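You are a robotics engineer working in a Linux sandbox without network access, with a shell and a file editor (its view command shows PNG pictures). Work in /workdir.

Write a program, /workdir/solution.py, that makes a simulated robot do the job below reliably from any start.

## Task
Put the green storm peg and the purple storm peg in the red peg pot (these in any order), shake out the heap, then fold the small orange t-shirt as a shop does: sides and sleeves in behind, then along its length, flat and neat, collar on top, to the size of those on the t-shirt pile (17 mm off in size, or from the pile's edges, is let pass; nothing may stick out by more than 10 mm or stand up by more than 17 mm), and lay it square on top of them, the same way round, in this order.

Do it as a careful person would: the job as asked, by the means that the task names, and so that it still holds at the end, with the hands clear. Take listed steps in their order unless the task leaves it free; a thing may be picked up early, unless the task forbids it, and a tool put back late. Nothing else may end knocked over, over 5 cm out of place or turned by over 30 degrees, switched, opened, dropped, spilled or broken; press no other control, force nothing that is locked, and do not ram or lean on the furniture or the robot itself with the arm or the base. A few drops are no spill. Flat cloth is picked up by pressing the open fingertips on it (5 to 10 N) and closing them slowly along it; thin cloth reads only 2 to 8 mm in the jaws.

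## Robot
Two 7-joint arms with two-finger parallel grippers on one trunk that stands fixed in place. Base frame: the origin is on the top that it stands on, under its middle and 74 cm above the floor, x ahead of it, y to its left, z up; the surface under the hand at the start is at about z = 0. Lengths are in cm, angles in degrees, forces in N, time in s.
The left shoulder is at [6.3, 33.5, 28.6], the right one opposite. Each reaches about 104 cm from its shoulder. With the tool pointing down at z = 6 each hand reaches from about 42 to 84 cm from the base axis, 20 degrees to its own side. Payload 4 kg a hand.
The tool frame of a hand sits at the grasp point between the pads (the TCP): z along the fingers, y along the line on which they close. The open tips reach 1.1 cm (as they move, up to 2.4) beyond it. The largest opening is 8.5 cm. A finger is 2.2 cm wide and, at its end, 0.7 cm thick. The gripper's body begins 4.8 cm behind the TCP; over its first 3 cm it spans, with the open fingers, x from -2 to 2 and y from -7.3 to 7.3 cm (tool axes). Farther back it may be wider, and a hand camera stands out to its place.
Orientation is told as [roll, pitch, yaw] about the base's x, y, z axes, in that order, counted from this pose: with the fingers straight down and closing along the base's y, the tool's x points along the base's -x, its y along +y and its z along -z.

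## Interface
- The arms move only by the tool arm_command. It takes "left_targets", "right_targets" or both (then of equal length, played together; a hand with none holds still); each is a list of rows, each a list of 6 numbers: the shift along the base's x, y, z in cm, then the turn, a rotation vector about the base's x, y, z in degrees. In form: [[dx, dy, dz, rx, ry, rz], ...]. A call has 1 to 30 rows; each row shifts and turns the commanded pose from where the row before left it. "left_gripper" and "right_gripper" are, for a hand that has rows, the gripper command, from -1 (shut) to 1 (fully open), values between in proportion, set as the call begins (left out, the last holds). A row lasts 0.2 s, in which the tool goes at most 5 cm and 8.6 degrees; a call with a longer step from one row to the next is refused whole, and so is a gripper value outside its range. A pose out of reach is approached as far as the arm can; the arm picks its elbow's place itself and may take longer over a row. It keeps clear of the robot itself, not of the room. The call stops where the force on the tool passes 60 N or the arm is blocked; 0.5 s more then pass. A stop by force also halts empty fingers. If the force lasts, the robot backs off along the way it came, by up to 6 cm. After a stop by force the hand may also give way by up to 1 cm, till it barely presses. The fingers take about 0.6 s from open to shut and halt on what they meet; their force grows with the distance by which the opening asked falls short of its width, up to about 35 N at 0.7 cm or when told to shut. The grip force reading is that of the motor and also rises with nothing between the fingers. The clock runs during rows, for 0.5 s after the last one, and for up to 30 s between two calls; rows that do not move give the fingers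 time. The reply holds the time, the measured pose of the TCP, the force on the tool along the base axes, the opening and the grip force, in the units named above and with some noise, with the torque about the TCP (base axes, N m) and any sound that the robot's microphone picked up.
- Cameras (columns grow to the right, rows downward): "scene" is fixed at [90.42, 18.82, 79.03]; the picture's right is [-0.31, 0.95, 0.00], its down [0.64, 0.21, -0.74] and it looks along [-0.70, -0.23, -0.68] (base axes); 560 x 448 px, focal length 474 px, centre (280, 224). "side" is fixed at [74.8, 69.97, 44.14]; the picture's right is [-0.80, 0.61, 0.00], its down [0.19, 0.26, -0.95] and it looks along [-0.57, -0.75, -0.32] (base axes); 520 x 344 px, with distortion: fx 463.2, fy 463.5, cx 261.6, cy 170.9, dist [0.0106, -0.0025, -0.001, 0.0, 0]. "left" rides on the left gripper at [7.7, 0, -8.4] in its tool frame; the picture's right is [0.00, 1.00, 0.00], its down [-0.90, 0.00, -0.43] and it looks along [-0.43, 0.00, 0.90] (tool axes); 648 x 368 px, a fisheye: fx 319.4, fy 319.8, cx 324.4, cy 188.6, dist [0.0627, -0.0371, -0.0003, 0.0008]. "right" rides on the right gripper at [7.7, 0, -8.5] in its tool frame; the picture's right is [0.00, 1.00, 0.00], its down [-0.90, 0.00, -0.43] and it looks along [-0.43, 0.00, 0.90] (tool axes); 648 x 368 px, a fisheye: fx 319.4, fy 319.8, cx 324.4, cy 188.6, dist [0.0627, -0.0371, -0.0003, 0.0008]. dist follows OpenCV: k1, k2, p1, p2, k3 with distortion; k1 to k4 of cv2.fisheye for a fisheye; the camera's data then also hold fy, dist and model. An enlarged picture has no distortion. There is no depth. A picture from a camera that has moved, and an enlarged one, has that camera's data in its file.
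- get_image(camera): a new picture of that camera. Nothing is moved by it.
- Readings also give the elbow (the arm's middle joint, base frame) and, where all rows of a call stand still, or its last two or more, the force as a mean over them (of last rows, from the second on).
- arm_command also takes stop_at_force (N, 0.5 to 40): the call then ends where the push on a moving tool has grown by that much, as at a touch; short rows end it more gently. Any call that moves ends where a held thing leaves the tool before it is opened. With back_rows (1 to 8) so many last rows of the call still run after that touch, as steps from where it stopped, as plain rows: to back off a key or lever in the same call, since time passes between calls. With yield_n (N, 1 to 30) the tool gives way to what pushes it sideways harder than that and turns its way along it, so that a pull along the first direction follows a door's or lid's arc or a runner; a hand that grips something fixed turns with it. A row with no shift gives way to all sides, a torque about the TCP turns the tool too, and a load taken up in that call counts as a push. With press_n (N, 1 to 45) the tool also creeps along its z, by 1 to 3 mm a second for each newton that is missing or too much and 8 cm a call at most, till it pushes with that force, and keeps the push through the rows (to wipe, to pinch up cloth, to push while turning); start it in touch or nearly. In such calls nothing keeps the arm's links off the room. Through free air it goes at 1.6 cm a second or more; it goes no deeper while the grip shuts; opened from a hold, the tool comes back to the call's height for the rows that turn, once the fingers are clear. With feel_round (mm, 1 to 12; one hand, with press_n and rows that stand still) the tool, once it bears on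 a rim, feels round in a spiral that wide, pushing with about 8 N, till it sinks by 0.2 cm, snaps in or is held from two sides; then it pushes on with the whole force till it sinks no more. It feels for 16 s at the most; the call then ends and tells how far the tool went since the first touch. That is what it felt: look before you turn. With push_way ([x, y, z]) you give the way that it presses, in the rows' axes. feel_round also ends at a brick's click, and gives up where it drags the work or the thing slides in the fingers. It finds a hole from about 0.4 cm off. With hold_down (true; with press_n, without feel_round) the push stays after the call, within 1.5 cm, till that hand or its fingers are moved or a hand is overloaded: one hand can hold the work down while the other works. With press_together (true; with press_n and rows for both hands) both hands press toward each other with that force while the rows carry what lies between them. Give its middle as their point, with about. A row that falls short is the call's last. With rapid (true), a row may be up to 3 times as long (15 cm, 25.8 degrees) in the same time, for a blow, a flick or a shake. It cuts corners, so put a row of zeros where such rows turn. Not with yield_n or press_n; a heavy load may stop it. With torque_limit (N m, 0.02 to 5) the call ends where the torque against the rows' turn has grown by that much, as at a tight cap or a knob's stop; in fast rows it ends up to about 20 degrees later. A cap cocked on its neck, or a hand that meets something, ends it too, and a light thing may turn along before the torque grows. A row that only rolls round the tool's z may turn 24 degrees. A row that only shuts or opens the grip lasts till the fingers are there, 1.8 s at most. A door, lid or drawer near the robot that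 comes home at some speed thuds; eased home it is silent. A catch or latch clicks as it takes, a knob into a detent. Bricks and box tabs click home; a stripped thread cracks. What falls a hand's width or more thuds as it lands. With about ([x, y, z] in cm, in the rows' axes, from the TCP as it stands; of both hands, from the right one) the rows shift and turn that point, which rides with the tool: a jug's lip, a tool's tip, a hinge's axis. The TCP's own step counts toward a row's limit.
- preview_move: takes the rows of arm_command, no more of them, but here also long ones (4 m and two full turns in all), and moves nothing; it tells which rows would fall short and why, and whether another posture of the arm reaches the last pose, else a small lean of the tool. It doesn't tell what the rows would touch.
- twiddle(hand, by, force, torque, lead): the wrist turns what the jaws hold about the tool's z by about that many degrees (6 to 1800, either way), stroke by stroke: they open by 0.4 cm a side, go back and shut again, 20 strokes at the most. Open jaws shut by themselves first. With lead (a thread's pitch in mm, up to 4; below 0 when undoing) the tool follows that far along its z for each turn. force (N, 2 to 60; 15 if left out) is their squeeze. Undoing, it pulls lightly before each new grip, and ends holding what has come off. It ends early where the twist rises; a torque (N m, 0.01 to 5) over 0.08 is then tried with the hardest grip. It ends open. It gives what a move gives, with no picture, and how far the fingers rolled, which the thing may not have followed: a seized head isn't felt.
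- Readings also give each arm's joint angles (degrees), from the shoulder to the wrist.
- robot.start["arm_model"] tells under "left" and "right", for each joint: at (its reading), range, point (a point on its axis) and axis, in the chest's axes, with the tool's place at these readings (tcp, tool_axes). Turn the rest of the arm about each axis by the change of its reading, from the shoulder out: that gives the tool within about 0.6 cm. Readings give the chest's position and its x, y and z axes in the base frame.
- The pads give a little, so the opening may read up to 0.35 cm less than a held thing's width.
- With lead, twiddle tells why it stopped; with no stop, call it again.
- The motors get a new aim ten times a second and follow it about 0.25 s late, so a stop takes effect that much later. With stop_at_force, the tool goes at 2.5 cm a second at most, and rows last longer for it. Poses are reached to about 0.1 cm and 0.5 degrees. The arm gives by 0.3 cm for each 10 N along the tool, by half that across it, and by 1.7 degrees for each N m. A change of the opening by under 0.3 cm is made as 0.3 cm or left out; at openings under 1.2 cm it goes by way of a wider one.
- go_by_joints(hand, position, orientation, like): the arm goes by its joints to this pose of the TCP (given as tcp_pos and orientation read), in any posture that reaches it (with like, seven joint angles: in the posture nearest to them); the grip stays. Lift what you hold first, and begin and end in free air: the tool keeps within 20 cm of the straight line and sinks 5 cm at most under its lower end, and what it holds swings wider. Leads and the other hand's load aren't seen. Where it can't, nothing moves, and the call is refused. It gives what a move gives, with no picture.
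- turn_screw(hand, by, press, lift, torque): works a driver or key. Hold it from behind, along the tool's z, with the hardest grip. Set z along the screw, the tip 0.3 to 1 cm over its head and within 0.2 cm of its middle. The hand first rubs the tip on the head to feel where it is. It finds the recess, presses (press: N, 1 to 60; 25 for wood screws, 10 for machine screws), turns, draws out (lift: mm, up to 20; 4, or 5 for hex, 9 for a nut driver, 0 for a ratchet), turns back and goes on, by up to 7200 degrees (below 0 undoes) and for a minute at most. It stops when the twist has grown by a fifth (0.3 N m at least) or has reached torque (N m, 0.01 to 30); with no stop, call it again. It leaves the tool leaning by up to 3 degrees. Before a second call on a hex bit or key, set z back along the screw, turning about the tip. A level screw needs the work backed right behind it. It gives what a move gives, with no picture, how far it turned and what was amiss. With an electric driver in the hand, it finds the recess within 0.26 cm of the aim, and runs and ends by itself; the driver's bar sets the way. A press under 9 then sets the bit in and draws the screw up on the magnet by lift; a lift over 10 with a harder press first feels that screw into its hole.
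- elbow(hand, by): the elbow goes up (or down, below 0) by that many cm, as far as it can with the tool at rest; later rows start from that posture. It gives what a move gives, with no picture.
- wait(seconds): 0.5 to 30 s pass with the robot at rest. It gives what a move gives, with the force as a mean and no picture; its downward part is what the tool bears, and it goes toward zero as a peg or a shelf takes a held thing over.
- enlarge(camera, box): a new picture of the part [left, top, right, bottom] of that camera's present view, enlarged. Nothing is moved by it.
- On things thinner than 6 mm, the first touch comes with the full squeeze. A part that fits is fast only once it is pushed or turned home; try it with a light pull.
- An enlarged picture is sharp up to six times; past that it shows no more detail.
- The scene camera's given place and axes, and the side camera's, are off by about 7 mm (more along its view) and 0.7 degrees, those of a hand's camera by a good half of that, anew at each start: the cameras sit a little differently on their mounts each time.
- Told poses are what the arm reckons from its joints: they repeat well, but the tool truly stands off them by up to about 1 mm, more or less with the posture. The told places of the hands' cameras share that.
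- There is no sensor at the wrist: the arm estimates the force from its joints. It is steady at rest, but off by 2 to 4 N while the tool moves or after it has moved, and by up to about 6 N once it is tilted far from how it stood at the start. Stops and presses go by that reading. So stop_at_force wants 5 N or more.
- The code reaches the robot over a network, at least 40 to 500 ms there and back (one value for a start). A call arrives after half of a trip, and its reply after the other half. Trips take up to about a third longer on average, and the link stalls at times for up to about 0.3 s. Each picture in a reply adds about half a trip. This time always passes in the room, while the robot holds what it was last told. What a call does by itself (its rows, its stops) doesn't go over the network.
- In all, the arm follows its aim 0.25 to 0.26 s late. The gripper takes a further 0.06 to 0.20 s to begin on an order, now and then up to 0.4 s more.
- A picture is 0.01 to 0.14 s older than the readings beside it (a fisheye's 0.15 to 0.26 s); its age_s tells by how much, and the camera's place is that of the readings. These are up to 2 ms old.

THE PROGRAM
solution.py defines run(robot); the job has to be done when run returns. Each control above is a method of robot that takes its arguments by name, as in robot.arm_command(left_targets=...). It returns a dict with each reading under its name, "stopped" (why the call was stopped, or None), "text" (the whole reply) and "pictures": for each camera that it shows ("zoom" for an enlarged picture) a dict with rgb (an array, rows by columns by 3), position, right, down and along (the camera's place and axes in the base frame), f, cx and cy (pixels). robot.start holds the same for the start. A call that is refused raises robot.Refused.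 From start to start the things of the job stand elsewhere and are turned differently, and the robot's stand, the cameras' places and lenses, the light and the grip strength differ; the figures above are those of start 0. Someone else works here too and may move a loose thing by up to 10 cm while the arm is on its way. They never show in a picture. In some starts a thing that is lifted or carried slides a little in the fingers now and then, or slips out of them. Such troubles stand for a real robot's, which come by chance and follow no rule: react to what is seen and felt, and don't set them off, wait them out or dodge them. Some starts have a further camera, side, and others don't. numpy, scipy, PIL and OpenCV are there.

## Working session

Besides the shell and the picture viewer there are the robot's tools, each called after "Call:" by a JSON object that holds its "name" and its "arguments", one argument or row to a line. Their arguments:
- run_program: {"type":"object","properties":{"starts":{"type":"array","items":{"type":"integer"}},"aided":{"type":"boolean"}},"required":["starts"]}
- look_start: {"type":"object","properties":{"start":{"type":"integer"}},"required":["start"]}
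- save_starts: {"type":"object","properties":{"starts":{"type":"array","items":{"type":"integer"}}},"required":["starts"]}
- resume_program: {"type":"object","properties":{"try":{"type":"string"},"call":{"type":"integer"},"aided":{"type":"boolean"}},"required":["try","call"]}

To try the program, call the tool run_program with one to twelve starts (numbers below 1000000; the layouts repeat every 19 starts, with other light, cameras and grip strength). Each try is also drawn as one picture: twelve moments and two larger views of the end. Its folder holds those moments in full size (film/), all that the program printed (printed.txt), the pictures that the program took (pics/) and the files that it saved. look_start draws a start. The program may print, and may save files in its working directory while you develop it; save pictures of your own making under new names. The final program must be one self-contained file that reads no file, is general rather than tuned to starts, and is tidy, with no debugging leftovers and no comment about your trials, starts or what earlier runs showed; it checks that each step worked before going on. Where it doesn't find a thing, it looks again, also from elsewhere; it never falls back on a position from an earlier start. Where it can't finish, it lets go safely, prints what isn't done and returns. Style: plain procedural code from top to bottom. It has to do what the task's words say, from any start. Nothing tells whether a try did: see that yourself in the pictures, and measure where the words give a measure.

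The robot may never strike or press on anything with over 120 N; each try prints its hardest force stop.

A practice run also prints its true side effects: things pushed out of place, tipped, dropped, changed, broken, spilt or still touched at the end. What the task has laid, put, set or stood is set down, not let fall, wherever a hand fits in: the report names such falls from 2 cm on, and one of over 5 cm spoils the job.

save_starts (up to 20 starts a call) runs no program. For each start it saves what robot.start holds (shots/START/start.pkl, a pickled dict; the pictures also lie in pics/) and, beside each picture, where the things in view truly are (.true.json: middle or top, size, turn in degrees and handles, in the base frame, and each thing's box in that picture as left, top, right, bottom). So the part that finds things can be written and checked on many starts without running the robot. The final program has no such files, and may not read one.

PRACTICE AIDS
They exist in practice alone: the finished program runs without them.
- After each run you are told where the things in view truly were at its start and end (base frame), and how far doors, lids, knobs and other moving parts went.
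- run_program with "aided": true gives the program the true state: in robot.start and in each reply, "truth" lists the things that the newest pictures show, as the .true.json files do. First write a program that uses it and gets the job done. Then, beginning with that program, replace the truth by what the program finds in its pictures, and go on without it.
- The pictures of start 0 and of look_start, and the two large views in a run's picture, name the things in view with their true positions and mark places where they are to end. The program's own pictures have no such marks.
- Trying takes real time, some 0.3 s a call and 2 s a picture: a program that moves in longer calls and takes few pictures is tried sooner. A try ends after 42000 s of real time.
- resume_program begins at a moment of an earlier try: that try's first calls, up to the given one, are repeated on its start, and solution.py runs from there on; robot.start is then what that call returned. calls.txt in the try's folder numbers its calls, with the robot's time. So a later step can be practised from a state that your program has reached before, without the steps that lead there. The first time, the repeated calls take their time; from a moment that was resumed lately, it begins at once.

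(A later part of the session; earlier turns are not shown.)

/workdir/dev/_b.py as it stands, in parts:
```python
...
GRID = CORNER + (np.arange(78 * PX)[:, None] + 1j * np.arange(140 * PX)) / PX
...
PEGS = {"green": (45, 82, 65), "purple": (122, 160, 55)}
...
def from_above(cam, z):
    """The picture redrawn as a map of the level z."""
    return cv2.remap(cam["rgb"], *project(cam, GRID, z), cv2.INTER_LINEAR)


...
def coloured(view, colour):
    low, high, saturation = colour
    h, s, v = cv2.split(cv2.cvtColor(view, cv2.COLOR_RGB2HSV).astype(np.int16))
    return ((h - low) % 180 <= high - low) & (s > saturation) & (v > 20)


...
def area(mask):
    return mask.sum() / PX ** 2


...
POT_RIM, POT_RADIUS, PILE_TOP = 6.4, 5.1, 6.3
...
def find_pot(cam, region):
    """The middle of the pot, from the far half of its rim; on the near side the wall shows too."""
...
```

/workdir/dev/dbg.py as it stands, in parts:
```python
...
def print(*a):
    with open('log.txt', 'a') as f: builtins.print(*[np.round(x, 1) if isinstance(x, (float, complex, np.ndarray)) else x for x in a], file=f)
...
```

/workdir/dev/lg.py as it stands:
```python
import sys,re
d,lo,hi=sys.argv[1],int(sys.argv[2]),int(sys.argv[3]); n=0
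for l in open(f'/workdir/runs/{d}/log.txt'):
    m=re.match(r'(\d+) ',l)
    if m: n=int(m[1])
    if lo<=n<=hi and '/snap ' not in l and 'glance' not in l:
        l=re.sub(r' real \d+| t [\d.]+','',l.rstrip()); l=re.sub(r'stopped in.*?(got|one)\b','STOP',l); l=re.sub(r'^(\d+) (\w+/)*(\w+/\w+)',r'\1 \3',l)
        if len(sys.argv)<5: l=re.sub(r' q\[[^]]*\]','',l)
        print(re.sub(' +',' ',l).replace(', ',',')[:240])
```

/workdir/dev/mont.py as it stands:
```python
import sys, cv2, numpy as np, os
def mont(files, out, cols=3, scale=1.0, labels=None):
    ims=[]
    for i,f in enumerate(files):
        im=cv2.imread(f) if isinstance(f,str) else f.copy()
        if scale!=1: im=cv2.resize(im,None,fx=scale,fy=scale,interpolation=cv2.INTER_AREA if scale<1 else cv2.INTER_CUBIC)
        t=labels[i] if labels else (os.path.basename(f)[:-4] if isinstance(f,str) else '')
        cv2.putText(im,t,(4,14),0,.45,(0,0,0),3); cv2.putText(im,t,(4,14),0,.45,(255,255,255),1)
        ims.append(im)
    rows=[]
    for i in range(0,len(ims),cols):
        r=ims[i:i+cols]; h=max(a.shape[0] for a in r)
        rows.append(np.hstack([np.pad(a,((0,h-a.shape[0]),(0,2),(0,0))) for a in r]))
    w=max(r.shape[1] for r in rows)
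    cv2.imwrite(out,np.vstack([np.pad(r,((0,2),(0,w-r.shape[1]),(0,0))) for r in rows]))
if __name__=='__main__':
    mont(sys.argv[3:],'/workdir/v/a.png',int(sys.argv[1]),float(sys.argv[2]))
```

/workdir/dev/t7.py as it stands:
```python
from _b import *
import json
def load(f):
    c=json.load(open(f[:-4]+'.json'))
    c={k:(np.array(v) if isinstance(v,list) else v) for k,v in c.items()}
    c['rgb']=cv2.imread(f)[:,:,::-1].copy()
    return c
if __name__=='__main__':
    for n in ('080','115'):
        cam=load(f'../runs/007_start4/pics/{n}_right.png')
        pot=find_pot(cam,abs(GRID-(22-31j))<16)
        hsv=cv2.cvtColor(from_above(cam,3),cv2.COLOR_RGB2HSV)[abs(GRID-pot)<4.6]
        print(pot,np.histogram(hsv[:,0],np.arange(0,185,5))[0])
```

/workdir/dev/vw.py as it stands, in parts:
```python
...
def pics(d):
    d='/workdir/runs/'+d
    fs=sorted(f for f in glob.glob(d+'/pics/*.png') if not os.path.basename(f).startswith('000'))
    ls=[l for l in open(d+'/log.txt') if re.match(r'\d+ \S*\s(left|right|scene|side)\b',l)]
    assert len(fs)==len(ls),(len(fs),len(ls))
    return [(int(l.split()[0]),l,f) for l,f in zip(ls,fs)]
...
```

View /workdir/v/a.png

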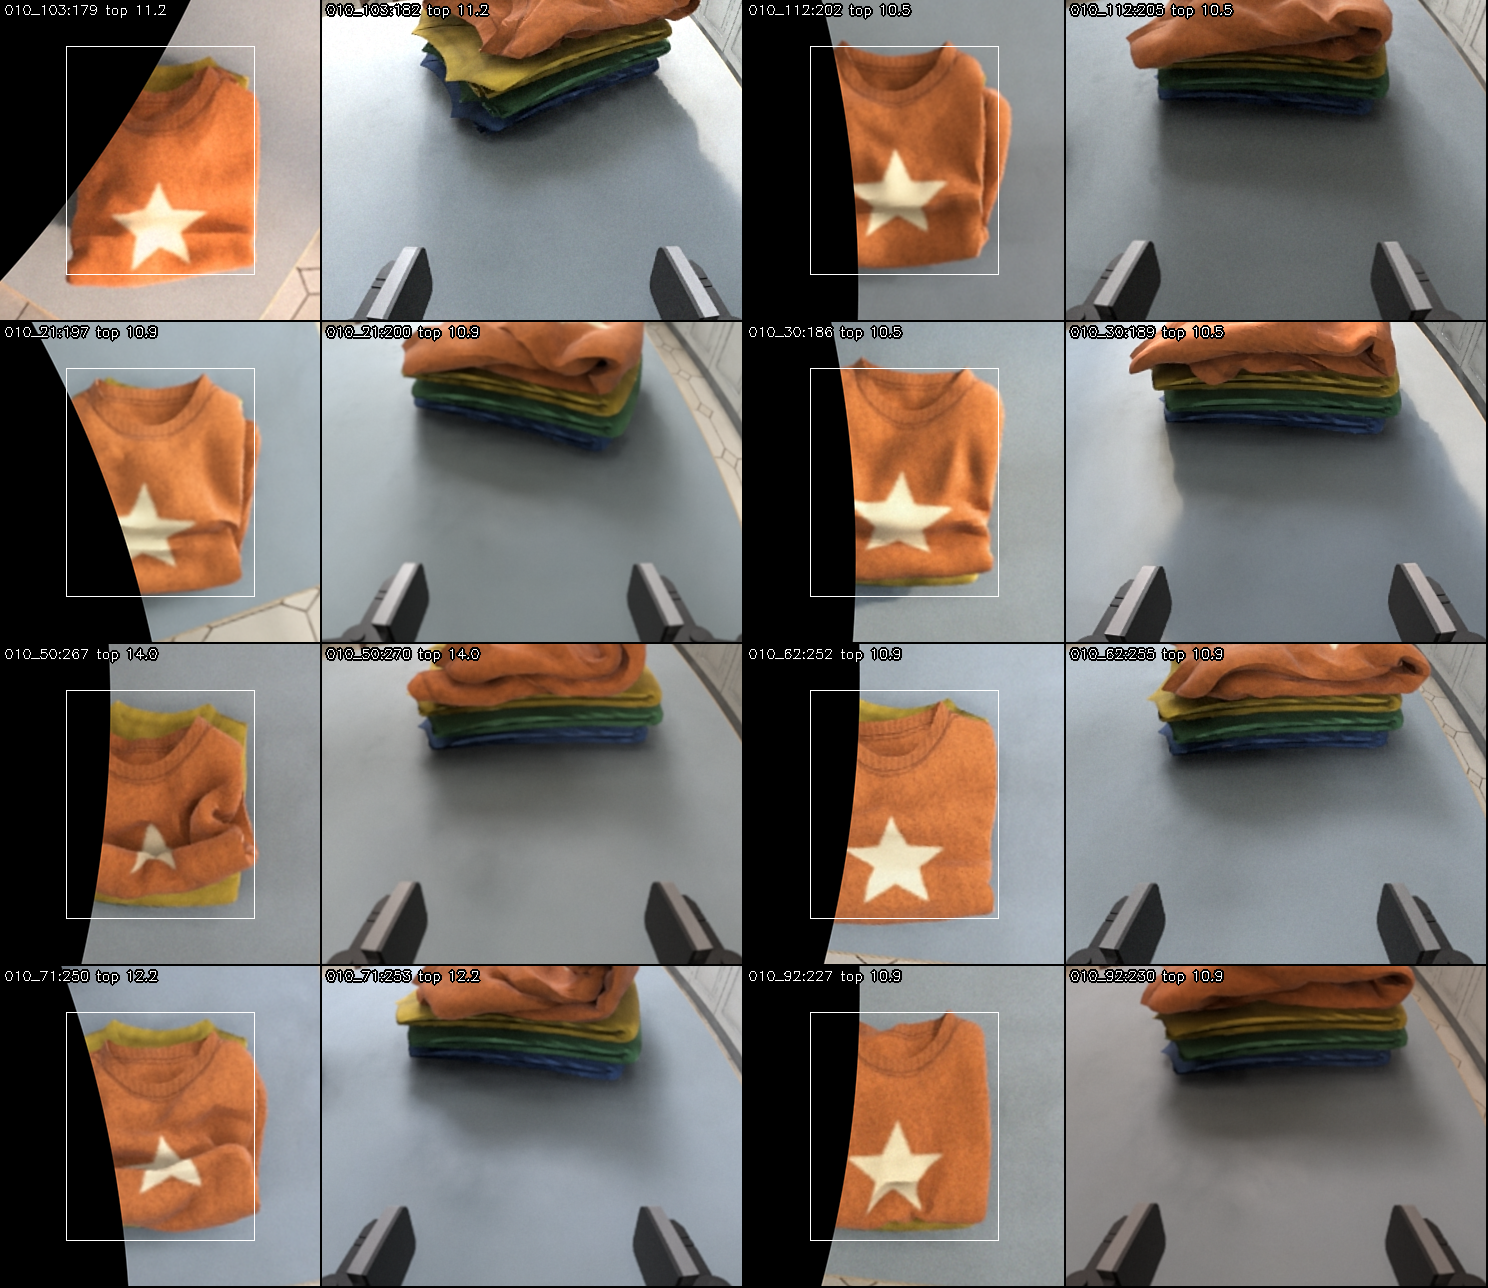

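```bash
cd /workdir/dev; python3 vw.py 6 0.82 '010_start112:spread/look/look/picture:110-135' '010_start115:spread/look/look/picture:128-150' '010_start30:spread/look/look/picture:95-118' '010_start50:spread/look/look/picture:104-127' '010_start62:spread/look/look/picture:160-185' '010_start71:spread/look/look/picture:88-110' '010_start83:spread/look/look/picture:95-118' '010_start92:spread/look/look/picture:95-118' '010_start41:spread/look/look/picture:262-285' '010_start103:spread/look/look/picture:100-128' '010_start21:spread/look/look/picture:120-148' '010_start92:spread/look/look/picture:154-178'; grep -h "tip .* k " ../runs/010_start{112,115,30,50,62,71,83,92,41,103,21}/log.txt | cut -d' ' -f1-7 | paste - - 
```

```text
left tip 60 k 44 (39.8+15.6j) -158.8	right tip 46 k 41 (17.3-12.9j) 91.6
left tip 56 k 44 (45.6+21.7j) -139.2	right tip 46 k 41 (48.7-15.4j) 155.8
left tip 58 k 44 (47.5+11.9j) -179.0	right tip 59 k 39 (29.2-19.9j) 138.2
left tip 58 k 44 (49.7+15.1j) 172.6	right tip 51 k 44 (25.7-16.9j) 143.9
left tip 52 k 44 (49.4+28j) -155.1	right tip 53 k 44 (50.4-12.8j) 171.0
left tip 56 k 44 (47.9+10.7j) 163.4	right tip 42 k 37 (22.3-15.8j) 101.0
left tip 56 k 44 (50.3+18.5j) -146.0	right tip 42 k 37 (52-18j) 151.9
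left tip 56 k 44 (50+19j) -145.4	right tip 42 k 37 (51.2-17.4j) 148.5
left tip 55 k 44 (23.8+24.1j) -105.3	right tip 56 k 44 (49-6.6j) -167.3
left tip 59 k 44 (51.5+13.9j) 173.1	right tip 53 k 43 (27.4-17.4j) 143.3
left tip 36 k 31 (49.9+29.4j) -158.1	right tip 66 k 44 (49.7-3.5j) 164.8
left tip 56 k 44 (42.8+8.3j) 163.8	right tip 48 k 43 (18.5-22.5j) 93.4
left tip 56 k 44 (44.8+20.6j) -157.7	right tip 47 k 42 (46-18.7j) 147.7
left tip 56 k 44 (47.8+18.9j) -152.8	right tip 46 k 41 (47.9-19.8j) 152.7
left tip 55 k 44 (21.7+25.5j) -102.8	right tip 58 k 44 (48.1-4.1j) -168.7
left tip 57 k 44 (43.3+19.4j) 176.1	right tip 50 k 44 (22-14.7j) 159.8
left tip 55 k 35 (27.4+38.2j) -119.4	right tip 58 k 44 (40.8+5.5j) 171.8
left tip 57 k 44 (45+17.2j) 170.5	right tip 52 k 44 (21.6-15.4j) 156.4
left tip 56 k 44 (16.9+26.9j) -79.5	right tip 58 k 44 (45.5+1.5j) -166.3
left tip 53 k 44 (20.2+32.5j) -116.9	right tip 57 k 44 (47.1+3.8j) -167.2
left tip 47 k 42 (17.1+31.1j) -91.0	right tip 57 k 44 (43.8+2.1j) -165.8
left tip 45 k 40 (47.5+27.8j) -147.4	right tip 57 k 44 (48-10.3j) 147.2
left tip 46 k 41 (47.6+27.8j) -146.7	right tip 56 k 44 (47.9-10.7j) 146.2
left tip 56 k 44 (47.2+16.1j) 169.5	right tip 56 k 44 (22.7-16.2j) 114.4
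left tip 57 k 44 (45.5+16.9j) 173.1	right tip 57 k 44 (20.4-14j) 108.7
```

View /workdir/v/a.png

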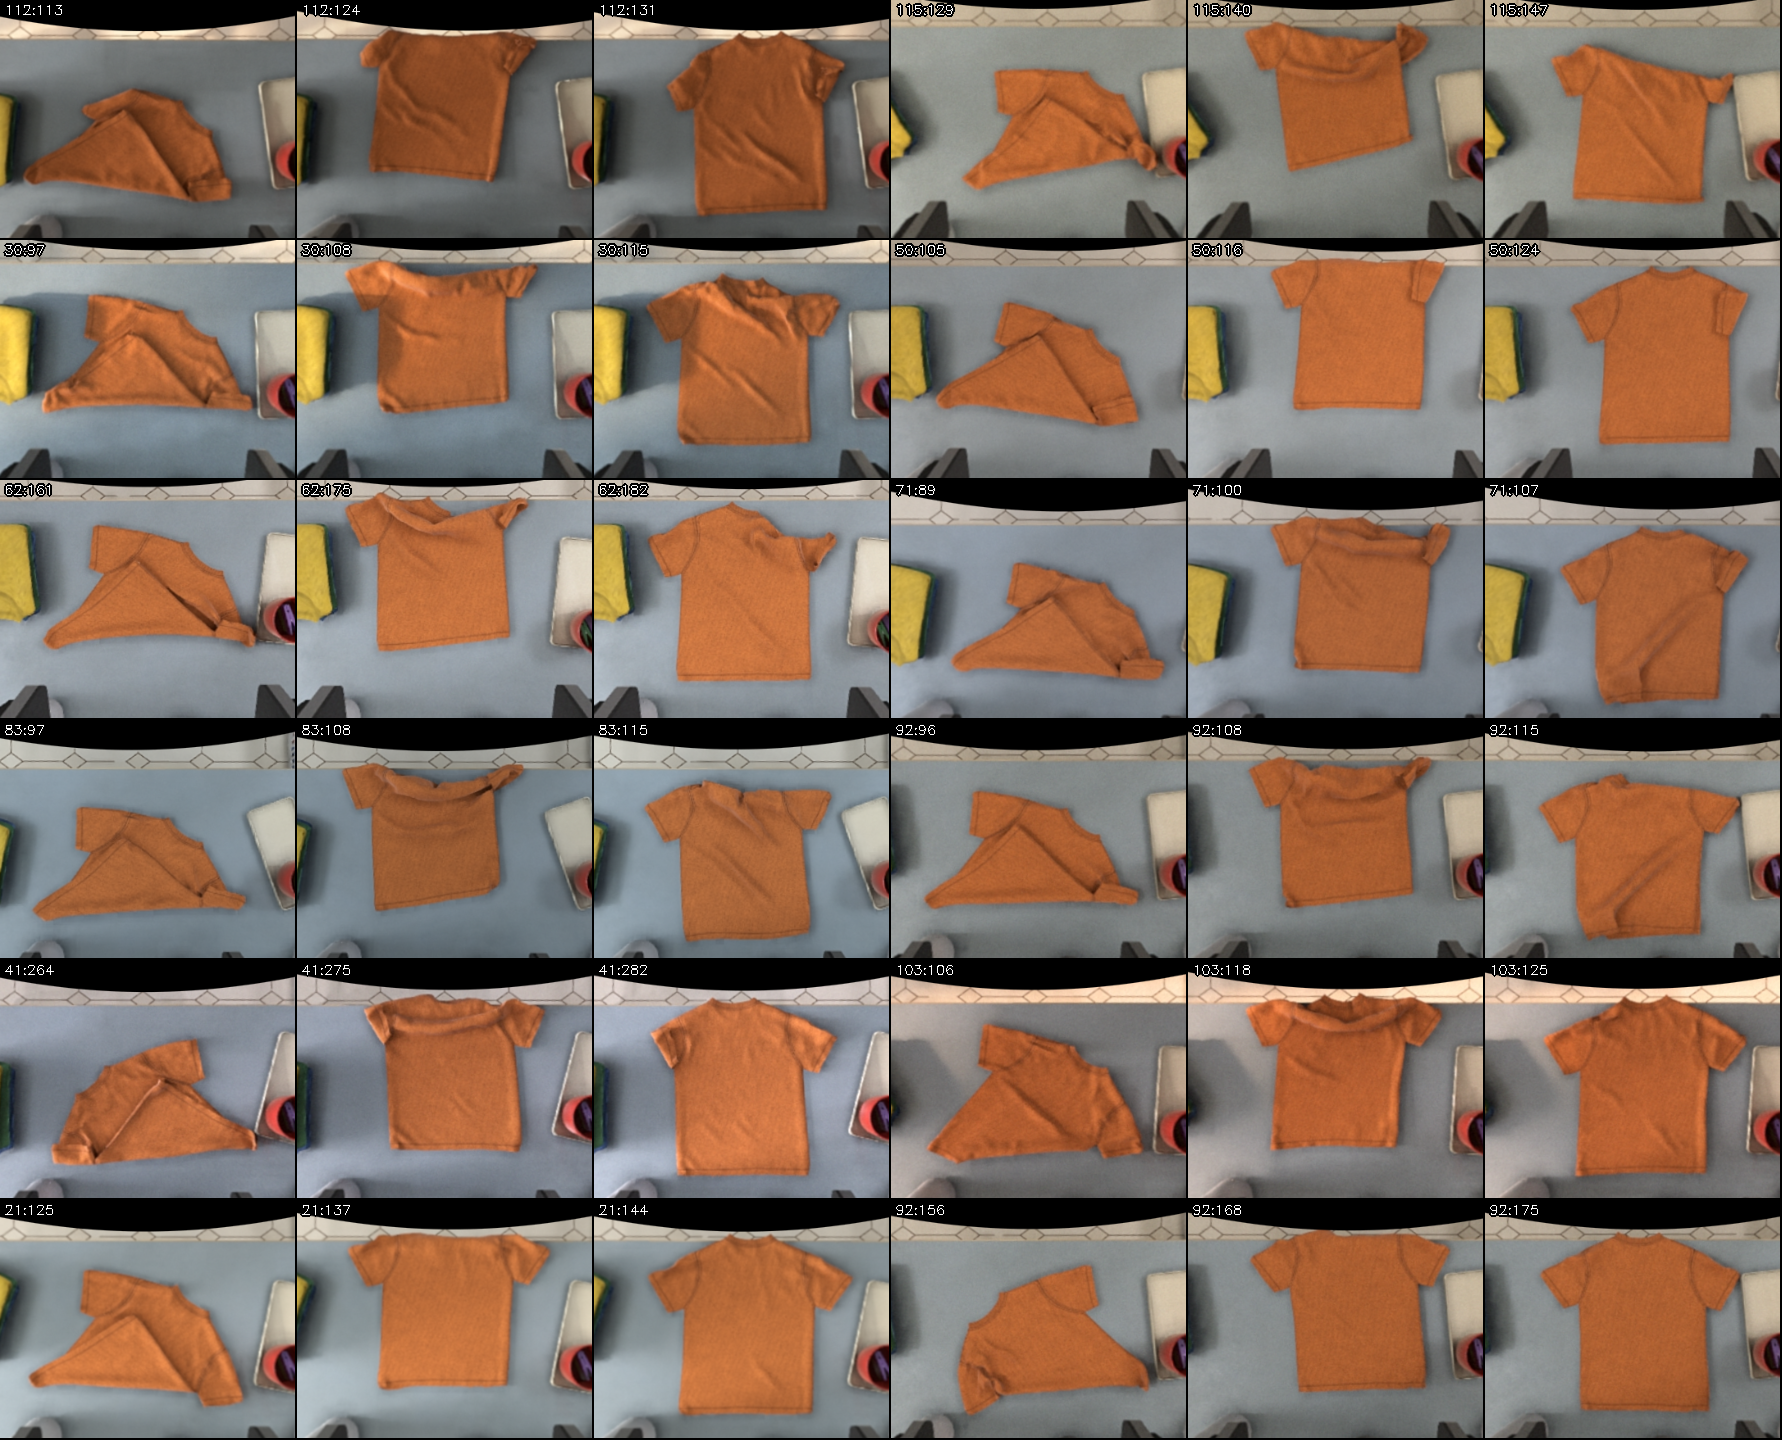

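```bash
cd /workdir/dev; grep -h STATE ../runs/010_start{41,83,92,30}/log.txt | grep -o "'edge': [^,]*\|'mid': [^,}]*" | paste - -; python3 lg.py 010_start83 118 136 q | grep -v picture | sed 's/ F\[[^]]*\]//g; s/\[.left hand out.*degrees).\]/OUT/; s/\[.right hand out.*degrees).\]/OUT/' | cut -c1-200; echo; python3 lg.py 010_start30 62 90 q | grep "carry" | sed 's/ F\[[^]]*\]//g' | cut -c1-200; for s in 103 112 21 30 50 62 71 92; do echo $s; grep -h "^side\|^bites" ../runs/010_start$s/log.txt | tr '\n' '|' | sed 's/  */ /g'; echo; done
```

```text
'edge': np.float64(52.9)	'mid': np.float64(9.663958239728128)
'edge': np.float64(53.3)	'mid': np.float64(11.586441460526206)
'edge': np.float64(53.1)	'mid': np.float64(9.571523042113107)
'edge': np.float64(57.9)	'mid': np.float64(7.135091633188008)
118 release/move L[27.2,9.2,61.8,180,24.9,-11.7] w3.52 q[-46,-23,-44,54,-30,113,-18] R[36,-28.7,54.1,180,10.7,1.3] w3.47 q[15,-4,6,63,1,110,-9]
123 come_down/move L[43.2,30.6,0.7,164.5,0.1,0.2] w4.08 q[-148,-44,-134,120,-52,39,65]
124 come_down/grip L[43.3,30.5,0.1,164.5,0.2,-0.1] w4.08 q[-149,-44,-135,120,-53,39,66]
125 pinch/grip L[43.3,30.5,0.3,164.5,0.3,-0.2] w0.24 q[-148,-44,-134,120,-53,39,66]
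126 carry/move L[36.2,-6.3,57.8,179.5,-0.1,-39.7] w0.24 q[-114,-14,-120,55,-53,102,-27] R[34,-30.3,36,179.9,0.1,-0.1] w8.48 q[13,-5,6,97,1,88,-6]
127 carry/move L[36.3,-6.4,58,180.4,-0,-40.2] w0.24 q[-114,-15,-120,54,-54,103,-28]
128 carry/move ['left hand out of reach,approached as far as the arm can: row 17 (row 17: joint 1,6 at its end (1 is at the shoulder); short by 2.6 cm and 0.0 degree'] L[36.3,41.2,23.2,179.9,0,-35.0] 
130 come_down/move R[29.7,5.5,0.7,167.9,-0.1,0.2] w4.03 q[46,43,-19,105,22,36,-90]
131 come_down/grip R[29.8,5.7,0.3,167.9,0.1,0.7] w4.08 q[46,44,-18,105,22,34,-90]
132 pinch/grip R[29.8,5.8,0.5,168,0,0.5] w0.35 q[46,44,-19,104,22,35,-90]
133 carry/move L[36.3,26.6,24,180,0.1,-24.9] w0.24 q[-133,-37,-81,114,-48,99,65] R[36.1,-0.7,33.6,179.8,0.3,24.6] w0.35 q[-9,10,-48,95,-13,63,-33]
134 carry/move OUT L[34,53.6,35.9,179.8,-0.2,0.0] w8.51 q[-157,-29,-80,86,-29,98,74] R[36
135 carry/move OUT R[36.4,25.3,56.1,179.9,1.5,40.3] w0.35 q[38,32,-42,30,8,85,-66]
136 carry/move L[28.2,23.6,36,180.3,13.9,-0.0] w8.51 q[-82,-48,-31,109,-36,103,46] R[36.3,-20.2,22.1,180.1,-0.1,35.4] w0.35 q[-58,19,-58,120,-24,54,18]

66 carry/move L[34.1,49.1,36,180.4,0.1,0.0] w8.52 q[-17,1,13,92,0,87,30] R[40.7,25,57.6,340.2,3.2,45.5] w0.24 q[51,29,14,32,-37,84,111]
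67 carry/move R[40.9,25.1,58.1,340.1,3.8,46.1] w0.24 q[50,28,13,32,-37,83,111]
68 carry/move L[32.9,19.1,36.1,180.1,13.7,0.2] w8.52 q[0,-12,-27,103,1,76,-28] R[40.9,-24.9,21.9,339.8,0.3,35.3] w0.24 q[-57,26,-54,111,-17,58,176]
73 carry/move L[40.8,19.4,33.7,180.2,-0.3,-24.4] w0.41 q[-36,9,-42,95,-19,77,-1] R[40.9,-7.8,23.9,340,0.2,24.9] w0.24 q[-25,22,-57,106,-4,50,134]
74 carry/move L[40.9,-10.9,57.9,179.9,-0.1,-40.5] w0.41 q[11,24,-47,42,-7,89,-52] R[33.9,-34.9,36.1,179.8,0.6,0.1] w8.52 q[-38,-5,-30,96,-3,87,8]
75 carry/move L[41,-10.8,58,180.1,-0,-39.8] w0.41 q[12,24,-47,40,-6,90,-54]
76 carry/move L[40.9,39.1,22,179.9,-0.1,-35.3] w0.41 q[-61,29,-37,99,-15,74,32] R[32.9,-4.8,36,180.4,13.7,0.2] w8.52 q[-3,12,-72,89,25,82,-70]
81 carry/move L[40.9,22.2,23.9,179.8,0,-24.9] w0.41 q[-41,16,-44,108,-16,60,7] R[40.8,-5.1,33.6,180,-0.1,24.6] w0.24 q[-32,33,-88,91,19,68,-55]
82 carry/move L[33.9,49.2,36,180.1,0.2,0.2] w8.52 q[-58,2,-29,91,1,87,29] R[41,25.2,58,179.7,3.7,46.2] w0.24 q[29,37,-69,30,28,81,-68]
83 carry/move R[40.9,25.1,58,180.1,3.5,45.9] w0.24 q[29,38,-70,29,29,82,-68]
84 carry/move L[32.9,19.2,36,180.2,13.8,-0.4] w8.52 q[-53,-27,-51,103,-22,81,4] R[40.9,-24.7,22,180.3,-0.3,35.4] w0.24 q[-67,58,-97,110,29,62,-35]
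89 carry/move L[48.9,25.8,34.6,180,-0.1,-24.6] w0.36 q[-152,-26,-117,79,-44,102,32] R[49,-11.6,34.9,179.9,0.2,24.8] w0.24 q[-33,42,-89,78,26,79,-48]
103
bites (-15.2+21.3j) (-41.5+14.4j) [9.456572341918946, 9.456572341918946]|side -1 [10.6 10.3 9.6 9.4 8.9 8.8 8.7]|bites (-15.2+21.1j) (-42.1+15.4j) [ 8.9 10.6]|side 1 [10. 9.9 9.9 10.2 10.3 10.3 10.3]|side -1 [10. 9.9 9.3 9. 8.6 8.2 7.9]|
112
bites (-15.2+20.9j) (-42+15.5j) [9.425204086303712, 9.425204086303712]|side -1 [11.7 10.4 10. 9.6 9.1 8.6 8.5]|bites (-15.1+21.4j) (-42.6+14.5j) [ 8.4 10.7]|side 1 [ 8.7 8.9 9. 9.4 10. 10. 10.1]|side -1 [11.1 10.1 9.6 9.3 8.7 8.2 7.8]|
21
bites (-15+21j) (-41.5+14.4j) [9.288043785095216, 9.288043785095216]|side -1 [10.1 9.4 8.4 8.4 8.6 8.4 7.9]|bites (-15.1+21.2j) (-41.5+15j) [ 9.5 10.7]|side 1 [10.1 10.2 10.2 10.2 10.4 10.4 10.5]|side -1 [9.2 8.5 7.5 7.6 7.6 7.6 7.1]|
30
bites (-14.8+20.6j) (-41.4+14.8j) [9.3555477142334, 9.3555477142334]|side -1 [11. 10.3 9.3 8.7 8.2 7.6 7.7]|bites (-15+21.1j) (-41.4+14.4j) [ 8.8 10.8]|side 1 [ 9.8 9.9 10.2 10.4 10.5 10.5 10.5]|side -1 [9.8 9.2 8.4 8. 7.5 6.8 7.1]|
50
bites (-15.1+20.9j) (-41.6+14.3j) [9.242148208618165, 9.242148208618165]|side -1 [8.8 8.7 8.6 8.7 8.1 7.9 7.8]|bites (-15.3+21.6j) (-41.9+14j) [ 9.8 10.7]|side 1 [10.6 10.9 10.8 10.8 11.2 11.5 11.7]|side -1 [8.4 8.3 8.2 8.3 7.7 7.5 7. ]|
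62
bites (-14.3+19.4j) (-41.6+14.8j) [9.387613105773926, 9.387613105773926]|side -1 [9.7 9.3 8.7 8.8 8.8 8.7 8.7]|bites (-14.9+20.7j) (-42.2+15.2j) [ 9.7 10.3]|side 1 [10. 10.1 9.9 10. 10. 9.7 9.6]|side -1 [8.8 8.5 8.1 8. 8. 7.7 7.5]|
71
bites (-14.9+21.1j) (-42.5+14.8j) [9.358143615722657, 9.358143615722657]|side -1 [10.5 9.3 9.3 9.3 8.9 8.7 8.6]|bites (-15.4+21.2j) (-41.8+14.3j) [ 9.2 10.2]|side 1 [ 9.7 9.9 9.9 9.9 9.9 10.1 9.8]|side -1 [10.2 9.1 8.9 8.7 8.5 8.1 7.8]|
92
bites (-14.6+20.7j) (-42.1+15.3j) [9.290283012390137, 9.290283012390137]|side -1 [9.7 9.2 8.8 8.7 8.4 8. 7.7]|bites (-15.1+21.3j) (-41+14.1j) [ 9.4 10.8]|side 1 [10.5 10.2 10.4 10.7 11.2 11.4 11.5]|side -1 [9.2 8.9 8.4 8.3 7.8 7.3 6.8]|
```

```bash
cd /workdir/dev; python3 lg.py 010_start41 16 125 | grep -v "take_stock\|come_down" | sed 's/ own .*//; s/ F\[[^]]*\]//g' | cut -c1-110 | head -60; python3 - <<'E'
from vw import *
ims=[];labels=[]
for n,l,f in pics('010_start41'):
    if 'peg_in_pot' in l: ims.append(cv2.imread(f)[40:300,170:480]); labels.append(str(n))
mont(ims[:5],'/workdir/v/a.png',5,1,labels)
E
```

```text
19 take_peg/move R[41.6,-29.5,20,264.9,-0.7,-8.2] w3.44
20 take_peg/picture right
21 take_peg/move R[42,-29.7,13.9,263,-1,-8.0] w3.44
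22 take_peg/picture right
23 take_peg/move R[41.8,-29.6,5.9,262.5,-1.1,-8.0] w3.44
24 take_peg/move R[41.9,-29.6,0.9,263,-1,-7.9] w3.44
25 take_peg/grip R[41.9,-29.6,0.9,263,-1,-7.9] w1.8
26 take_peg/move R[41.9,-29.6,9.8,263,-0.8,-7.8] w1.8
27 put_peg/picture right
28 put_peg/move R[26.2,-25.7,7.5,200.1,-7.9,-2.9] w1.8
29 put_peg/move R[26.3,-25.7,2.1,199.7,-7.5,-2.5] w1.8
30 put_peg/picture right
31 put_peg/grip R[26.3,-25.7,2.1,199.7,-7.4,-2.5] w2.48
32 put_peg/move R[26.3,-25.7,10,200,-7,-2.7] w2.48
34 peg_in_pot/picture right
39 take_peg/move R[35.9,-27.9,20,250.3,-2.8,-7.4] w3.36
40 take_peg/picture right
41 take_peg/move R[36.1,-28.3,14,246.7,-3.2,-7.3] w3.36
42 take_peg/picture right
43 take_peg/move R[36.2,-28.4,5.9,244.9,-3.2,-7.5] w3.36
44 take_peg/move R[36.2,-28.2,0.8,244.5,-3.2,-7.4] w3.36
45 take_peg/grip R[36.2,-28.2,0.8,244.5,-3.2,-7.4] w1.8
46 take_peg/move R[36.2,-28.4,9.9,244.5,-3.1,-7.5] w1.8
47 put_peg/picture right
48 put_peg/move R[26.3,-25.6,7.4,200.5,-6.4,-2.5] w1.8
49 put_peg/move STOP R[26.2,-25.6,2.8,199.7,-6.6,-2.5] w1.8
50 put_peg/picture right
51 put_peg/grip R[26.2,-25.6,2.8,199.7,-6.7,-2.5] w2.48
52 put_peg/move R[26.3,-25.5,10.1,200.4,-6.3,-2.2] w2.48
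54 peg_in_pot/picture right
68 peg_in_pot/picture right
82 peg_in_pot/picture right
96 peg_in_pot/picture right
111 peg_in_pot/picture right
125 peg_in_pot/picture right
left out ['green']
```

View /workdir/v/a.png

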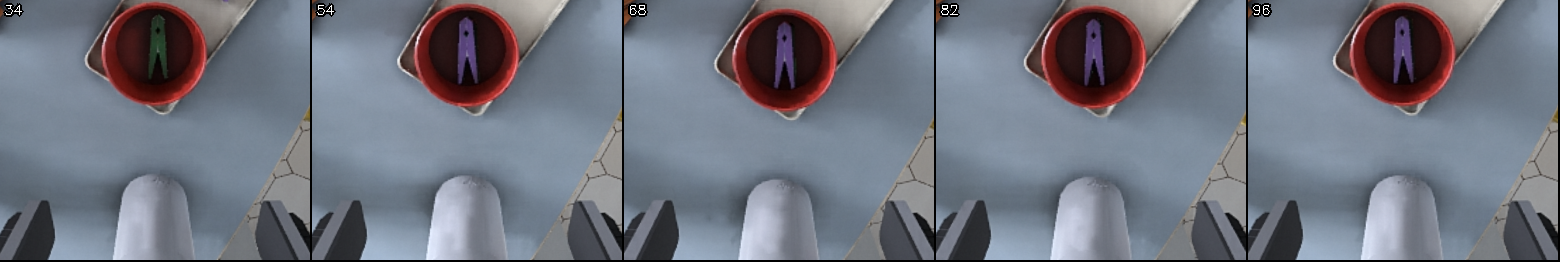

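```bash
cd /workdir/dev; python3 lg.py 010_start92 108 115 | cut -c1-200; python3 lg.py 010_start71 100 107| cut -c1-200; python3 lg.py 010_start92 213 225 q | cut -c1-200; python3 - <<'E'
from vw import *
for d in sorted(os.path.basename(p) for p in glob.glob('/workdir/runs/010*')+glob.glob('/workdir/runs/009*')):
    txt=open('/workdir/runs/'+d+'/log.txt').read()
    m=re.search(r"'pot': np.complex128\(([^)]*)\)",txt); pot=complex(m[1]); out=[]
    for n,l,f in [p for p in pics(d) if 'peg_in_pot' in p[1]][:2]:
        cam=load(f); p=find_pot(cam,abs(GRID-pot)<16); v=from_above(cam,3); ins=abs(GRID-p)<POT_RADIUS-0.5
        hsv=cv2.cvtColor(v,cv2.COLOR_RGB2HSV); vi=v.astype(int)
        g=ins&(vi[...,1]>vi[...,0]+2)&(vi[...,1]>=vi[...,2]); u=ins&(vi[...,2]>vi[...,0])&(vi[...,2]>vi[...,1]+8)
        out.append(f"G {area(coloured(v,PEGS['green'])&ins):.1f} {area(coloured(v,(35,90,40))&ins):.1f} {area(g):.1f} {np.median(hsv[g],0) if g.sum()>20 else ''} P {area(coloured(v,PEGS['purple'])&ins):.1f} {area(u):.1f}")
    print(d[9:],' | '.join(out))
E
```

```text
108 look/picture left own [[20.6,-11.5,0.2],[17.8,19.5,1.9],[51.5,27.6,0.2],[53.1,-15.5,0.6]] neck [46.7,7.6,0.2] open 0.8 top 5.0
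110 come_down/move L[20.6,16.3,1,180.1,-4.4,5.1] w2.03 F[1,1,1] R[23.7,-7.8,0.8,180.1,-0.1,0.1] w2.0 F[0,-2,1]
111 come_down/grip L[20.5,16.4,0.6,180.1,-4.4,5.1] w2.03 F[1,0,3] R[23.7,-7.7,0.4,180.1,-0.1,0.1] w2.0 F[2,-1,5]
112 drag/move L[14.7,17.6,0.7,179.9,-8.3,12.1] w2.03 F[2,-1,6] R[14.6,-7.8,0.3,180.1,0.1,0.3] w2.0 F[3,-1,6]
113 drag/move L[14.5,17.6,12.7,179.9,-8.2,11.9] w2.03 F[2,-1,1] R[14.6,-8,12.1,180.1,0.1,0.2] w2.0 F[0,0,-1]
115 look/picture left own [[10.7,-7.8,0.7],[10.2,17.1,0.2],[42.4,29.4,0.9],[43.2,-18.0,1.2]] neck [46.0,6.9,0.2] open 0.9 top 3.4
100 look/picture left own [[17.3,-12.3,0.2],[18.7,17.4,1.8],[52.8,22.6,0.8],[52.6,-17.1,1.9]] neck [53.0,-1.7,1.1] open 0.8 top 3.8
102 come_down/move L[21.3,14.2,0.7,180,-2.1,2.4] w2.03 F[1,2,-1] R[20.3,-9.2,0.7,180.1,-0.2,0.1] w2.03 F[0,0,0]
103 come_down/grip L[21.3,14.1,0.4,180,-2,1.9] w2.09 F[1,0,9] R[20.4,-9.2,0.3,180.1,0.1,0.1] w2.03 F[0,-1,9]
104 drag/move L[14.7,12.6,0.5,180.2,-3.2,5.6] w2.09 F[3,0,8] R[14.7,-12.5,0.5,179.8,-2.6,-5.9] w2.09 F[3,2,7]
105 drag/move L[14.5,12.8,12.2,180.1,-3.5,5.7] w2.03 F[0,0,-1] R[14.4,-12.8,12.2,180,-2.8,-6.3] w2.03 F[1,0,-2]
107 look/picture left own [[10.8,-12.0,0.5],[10.1,13.5,0.2],[42.8,24.6,1.0],[46.1,-17.3,2.6]] neck [51.2,0.6,0.5] open 0.9 top 3.4
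213 come_down/move L[34.9,0.6,1.7,91.4,-0.3,0.3] w6.05 F[0,0,2] q[21,47,-42,107,45,44,1]
214 come_down/grip L[34.9,0.6,0.6,91.4,-0.2,0.3] w6.05 F[-1,1,3] q[22,48,-40,107,46,42,0]
215 pinch/grip L[35.1,0.4,0.9,91.5,0.3,-0.2] w0.67 F[1,2,10] q[22,48,-40,108,46,42,-1]
216 carry/move L[48.2,1,31.8,91.1,-0.4,0.4] w0.61 F[0,1,-1] q[15,40,-53,56,30,97,32]
218 carry/move L[21.9,49.5,27.1,96,-0.2,-0.3] w0.61 F[0,2,-2] q[-59,-9,-10,117,-2,72,133]
220 carry/move L[29.8,50.3,21.4,96.3,-22.3,-2.1] w0.61 F[-1,0,2] q[-45,21,-24,101,14,82,100]
222 carry/move L[41.6,51.6,7.8,96.3,-44.8,-4.9] w0.61 F[-2,0,3] q[-28,62,-17,63,20,102,92]
224 release/move L[43.6,51.9,19.9,96.3,-40.1,-2.7] w6.05 F[-1,2,3] q[-27,52,-18,57,20,113,94]
225 inspect/move L[43.7,51.8,34.7,96.5,-22.3,6.3] w6.05 F[0,1,1] q[-27,32,-20,59,21,112,96]
104 G 6.9 8.8 8.9 [50. 96. 68.] P 0.0 0.0 | G 0.0 0.0 0.0  P 11.4 9.5
34 G 7.7 8.5 8.7 [57. 89. 63.] P 0.0 0.0 | G 0.0 0.0 0.0  P 10.8 10.4
38 G 6.8 8.5 8.7 [ 50. 112.  49.] P 0.0 0.0 | G 0.0 0.0 0.0  P 11.0 8.6
6 G 8.6 9.6 9.7 [ 60. 101.  61.] P 0.0 0.0 | G 0.1 0.1 0.4  P 13.0 11.7
70 G 7.9 9.0 9.2 [60. 90. 57.] P 0.0 0.0 | G 0.0 0.0 0.0  P 12.4 11.8
94 G 7.4 9.4 9.3 [ 55. 102.  58.] P 0.0 0.0 | G 0.0 0.0 0.0  P 11.0 10.0
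103 G 8.3 9.2 9.3 [59. 96. 63.] P 0.0 0.0 | G 0.0 0.1 0.0  P 11.3 10.9
112 G 8.1 9.3 9.4 [ 53. 106.  54.] P 0.0 0.0 | G 0.0 0.0 0.0  P 11.5 9.9
115 G 7.4 9.3 9.4 [ 51. 108.  73.] P 0.0 0.0 | G 0.0 0.2 0.1  P 12.1 10.2
123 G 7.1 9.0 9.0 [ 51. 101.  66.] P 0.0 0.0 | G 0.0 0.0 0.0  P 11.4 10.1
21 G 8.0 9.5 9.5 [54. 99. 69.] P 0.0 0.0 | G 0.0 0.0 0.0  P 12.4 11.0
30 G 7.6 9.1 9.1 [55. 90. 58.] P 0.0 0.0 | G 0.0 0.0 0.0  P 11.5 10.9
41 G 7.2 8.6 8.6 [62. 85. 53.] P 0.0 0.0 | G 0.0 0.0 0.0  P 12.0 11.4
50 G 7.8 9.4 9.5 [ 52. 104.  71.] P 0.0 0.0 | G 0.0 0.4 0.3  P 13.0 11.0
62 G 8.2 9.1 9.3 [56. 94. 70.] P 0.0 0.0 | G 0.0 0.0 0.0  P 12.4 11.4
71 G 9.0 9.9 9.9 [60. 98. 75.] P 0.0 0.0 | G 0.0 0.4 0.2  P 13.3 12.2
83 G 7.1 8.6 8.5 [55. 90. 65.] P 0.0 0.0 | G 0.1 0.2 0.2  P 11.8 10.8
92 G 7.3 9.1 9.3 [ 50. 104.  63.] P 0.0 0.0 | G 0.0 0.0 0.0  P 11.6 9.0
```

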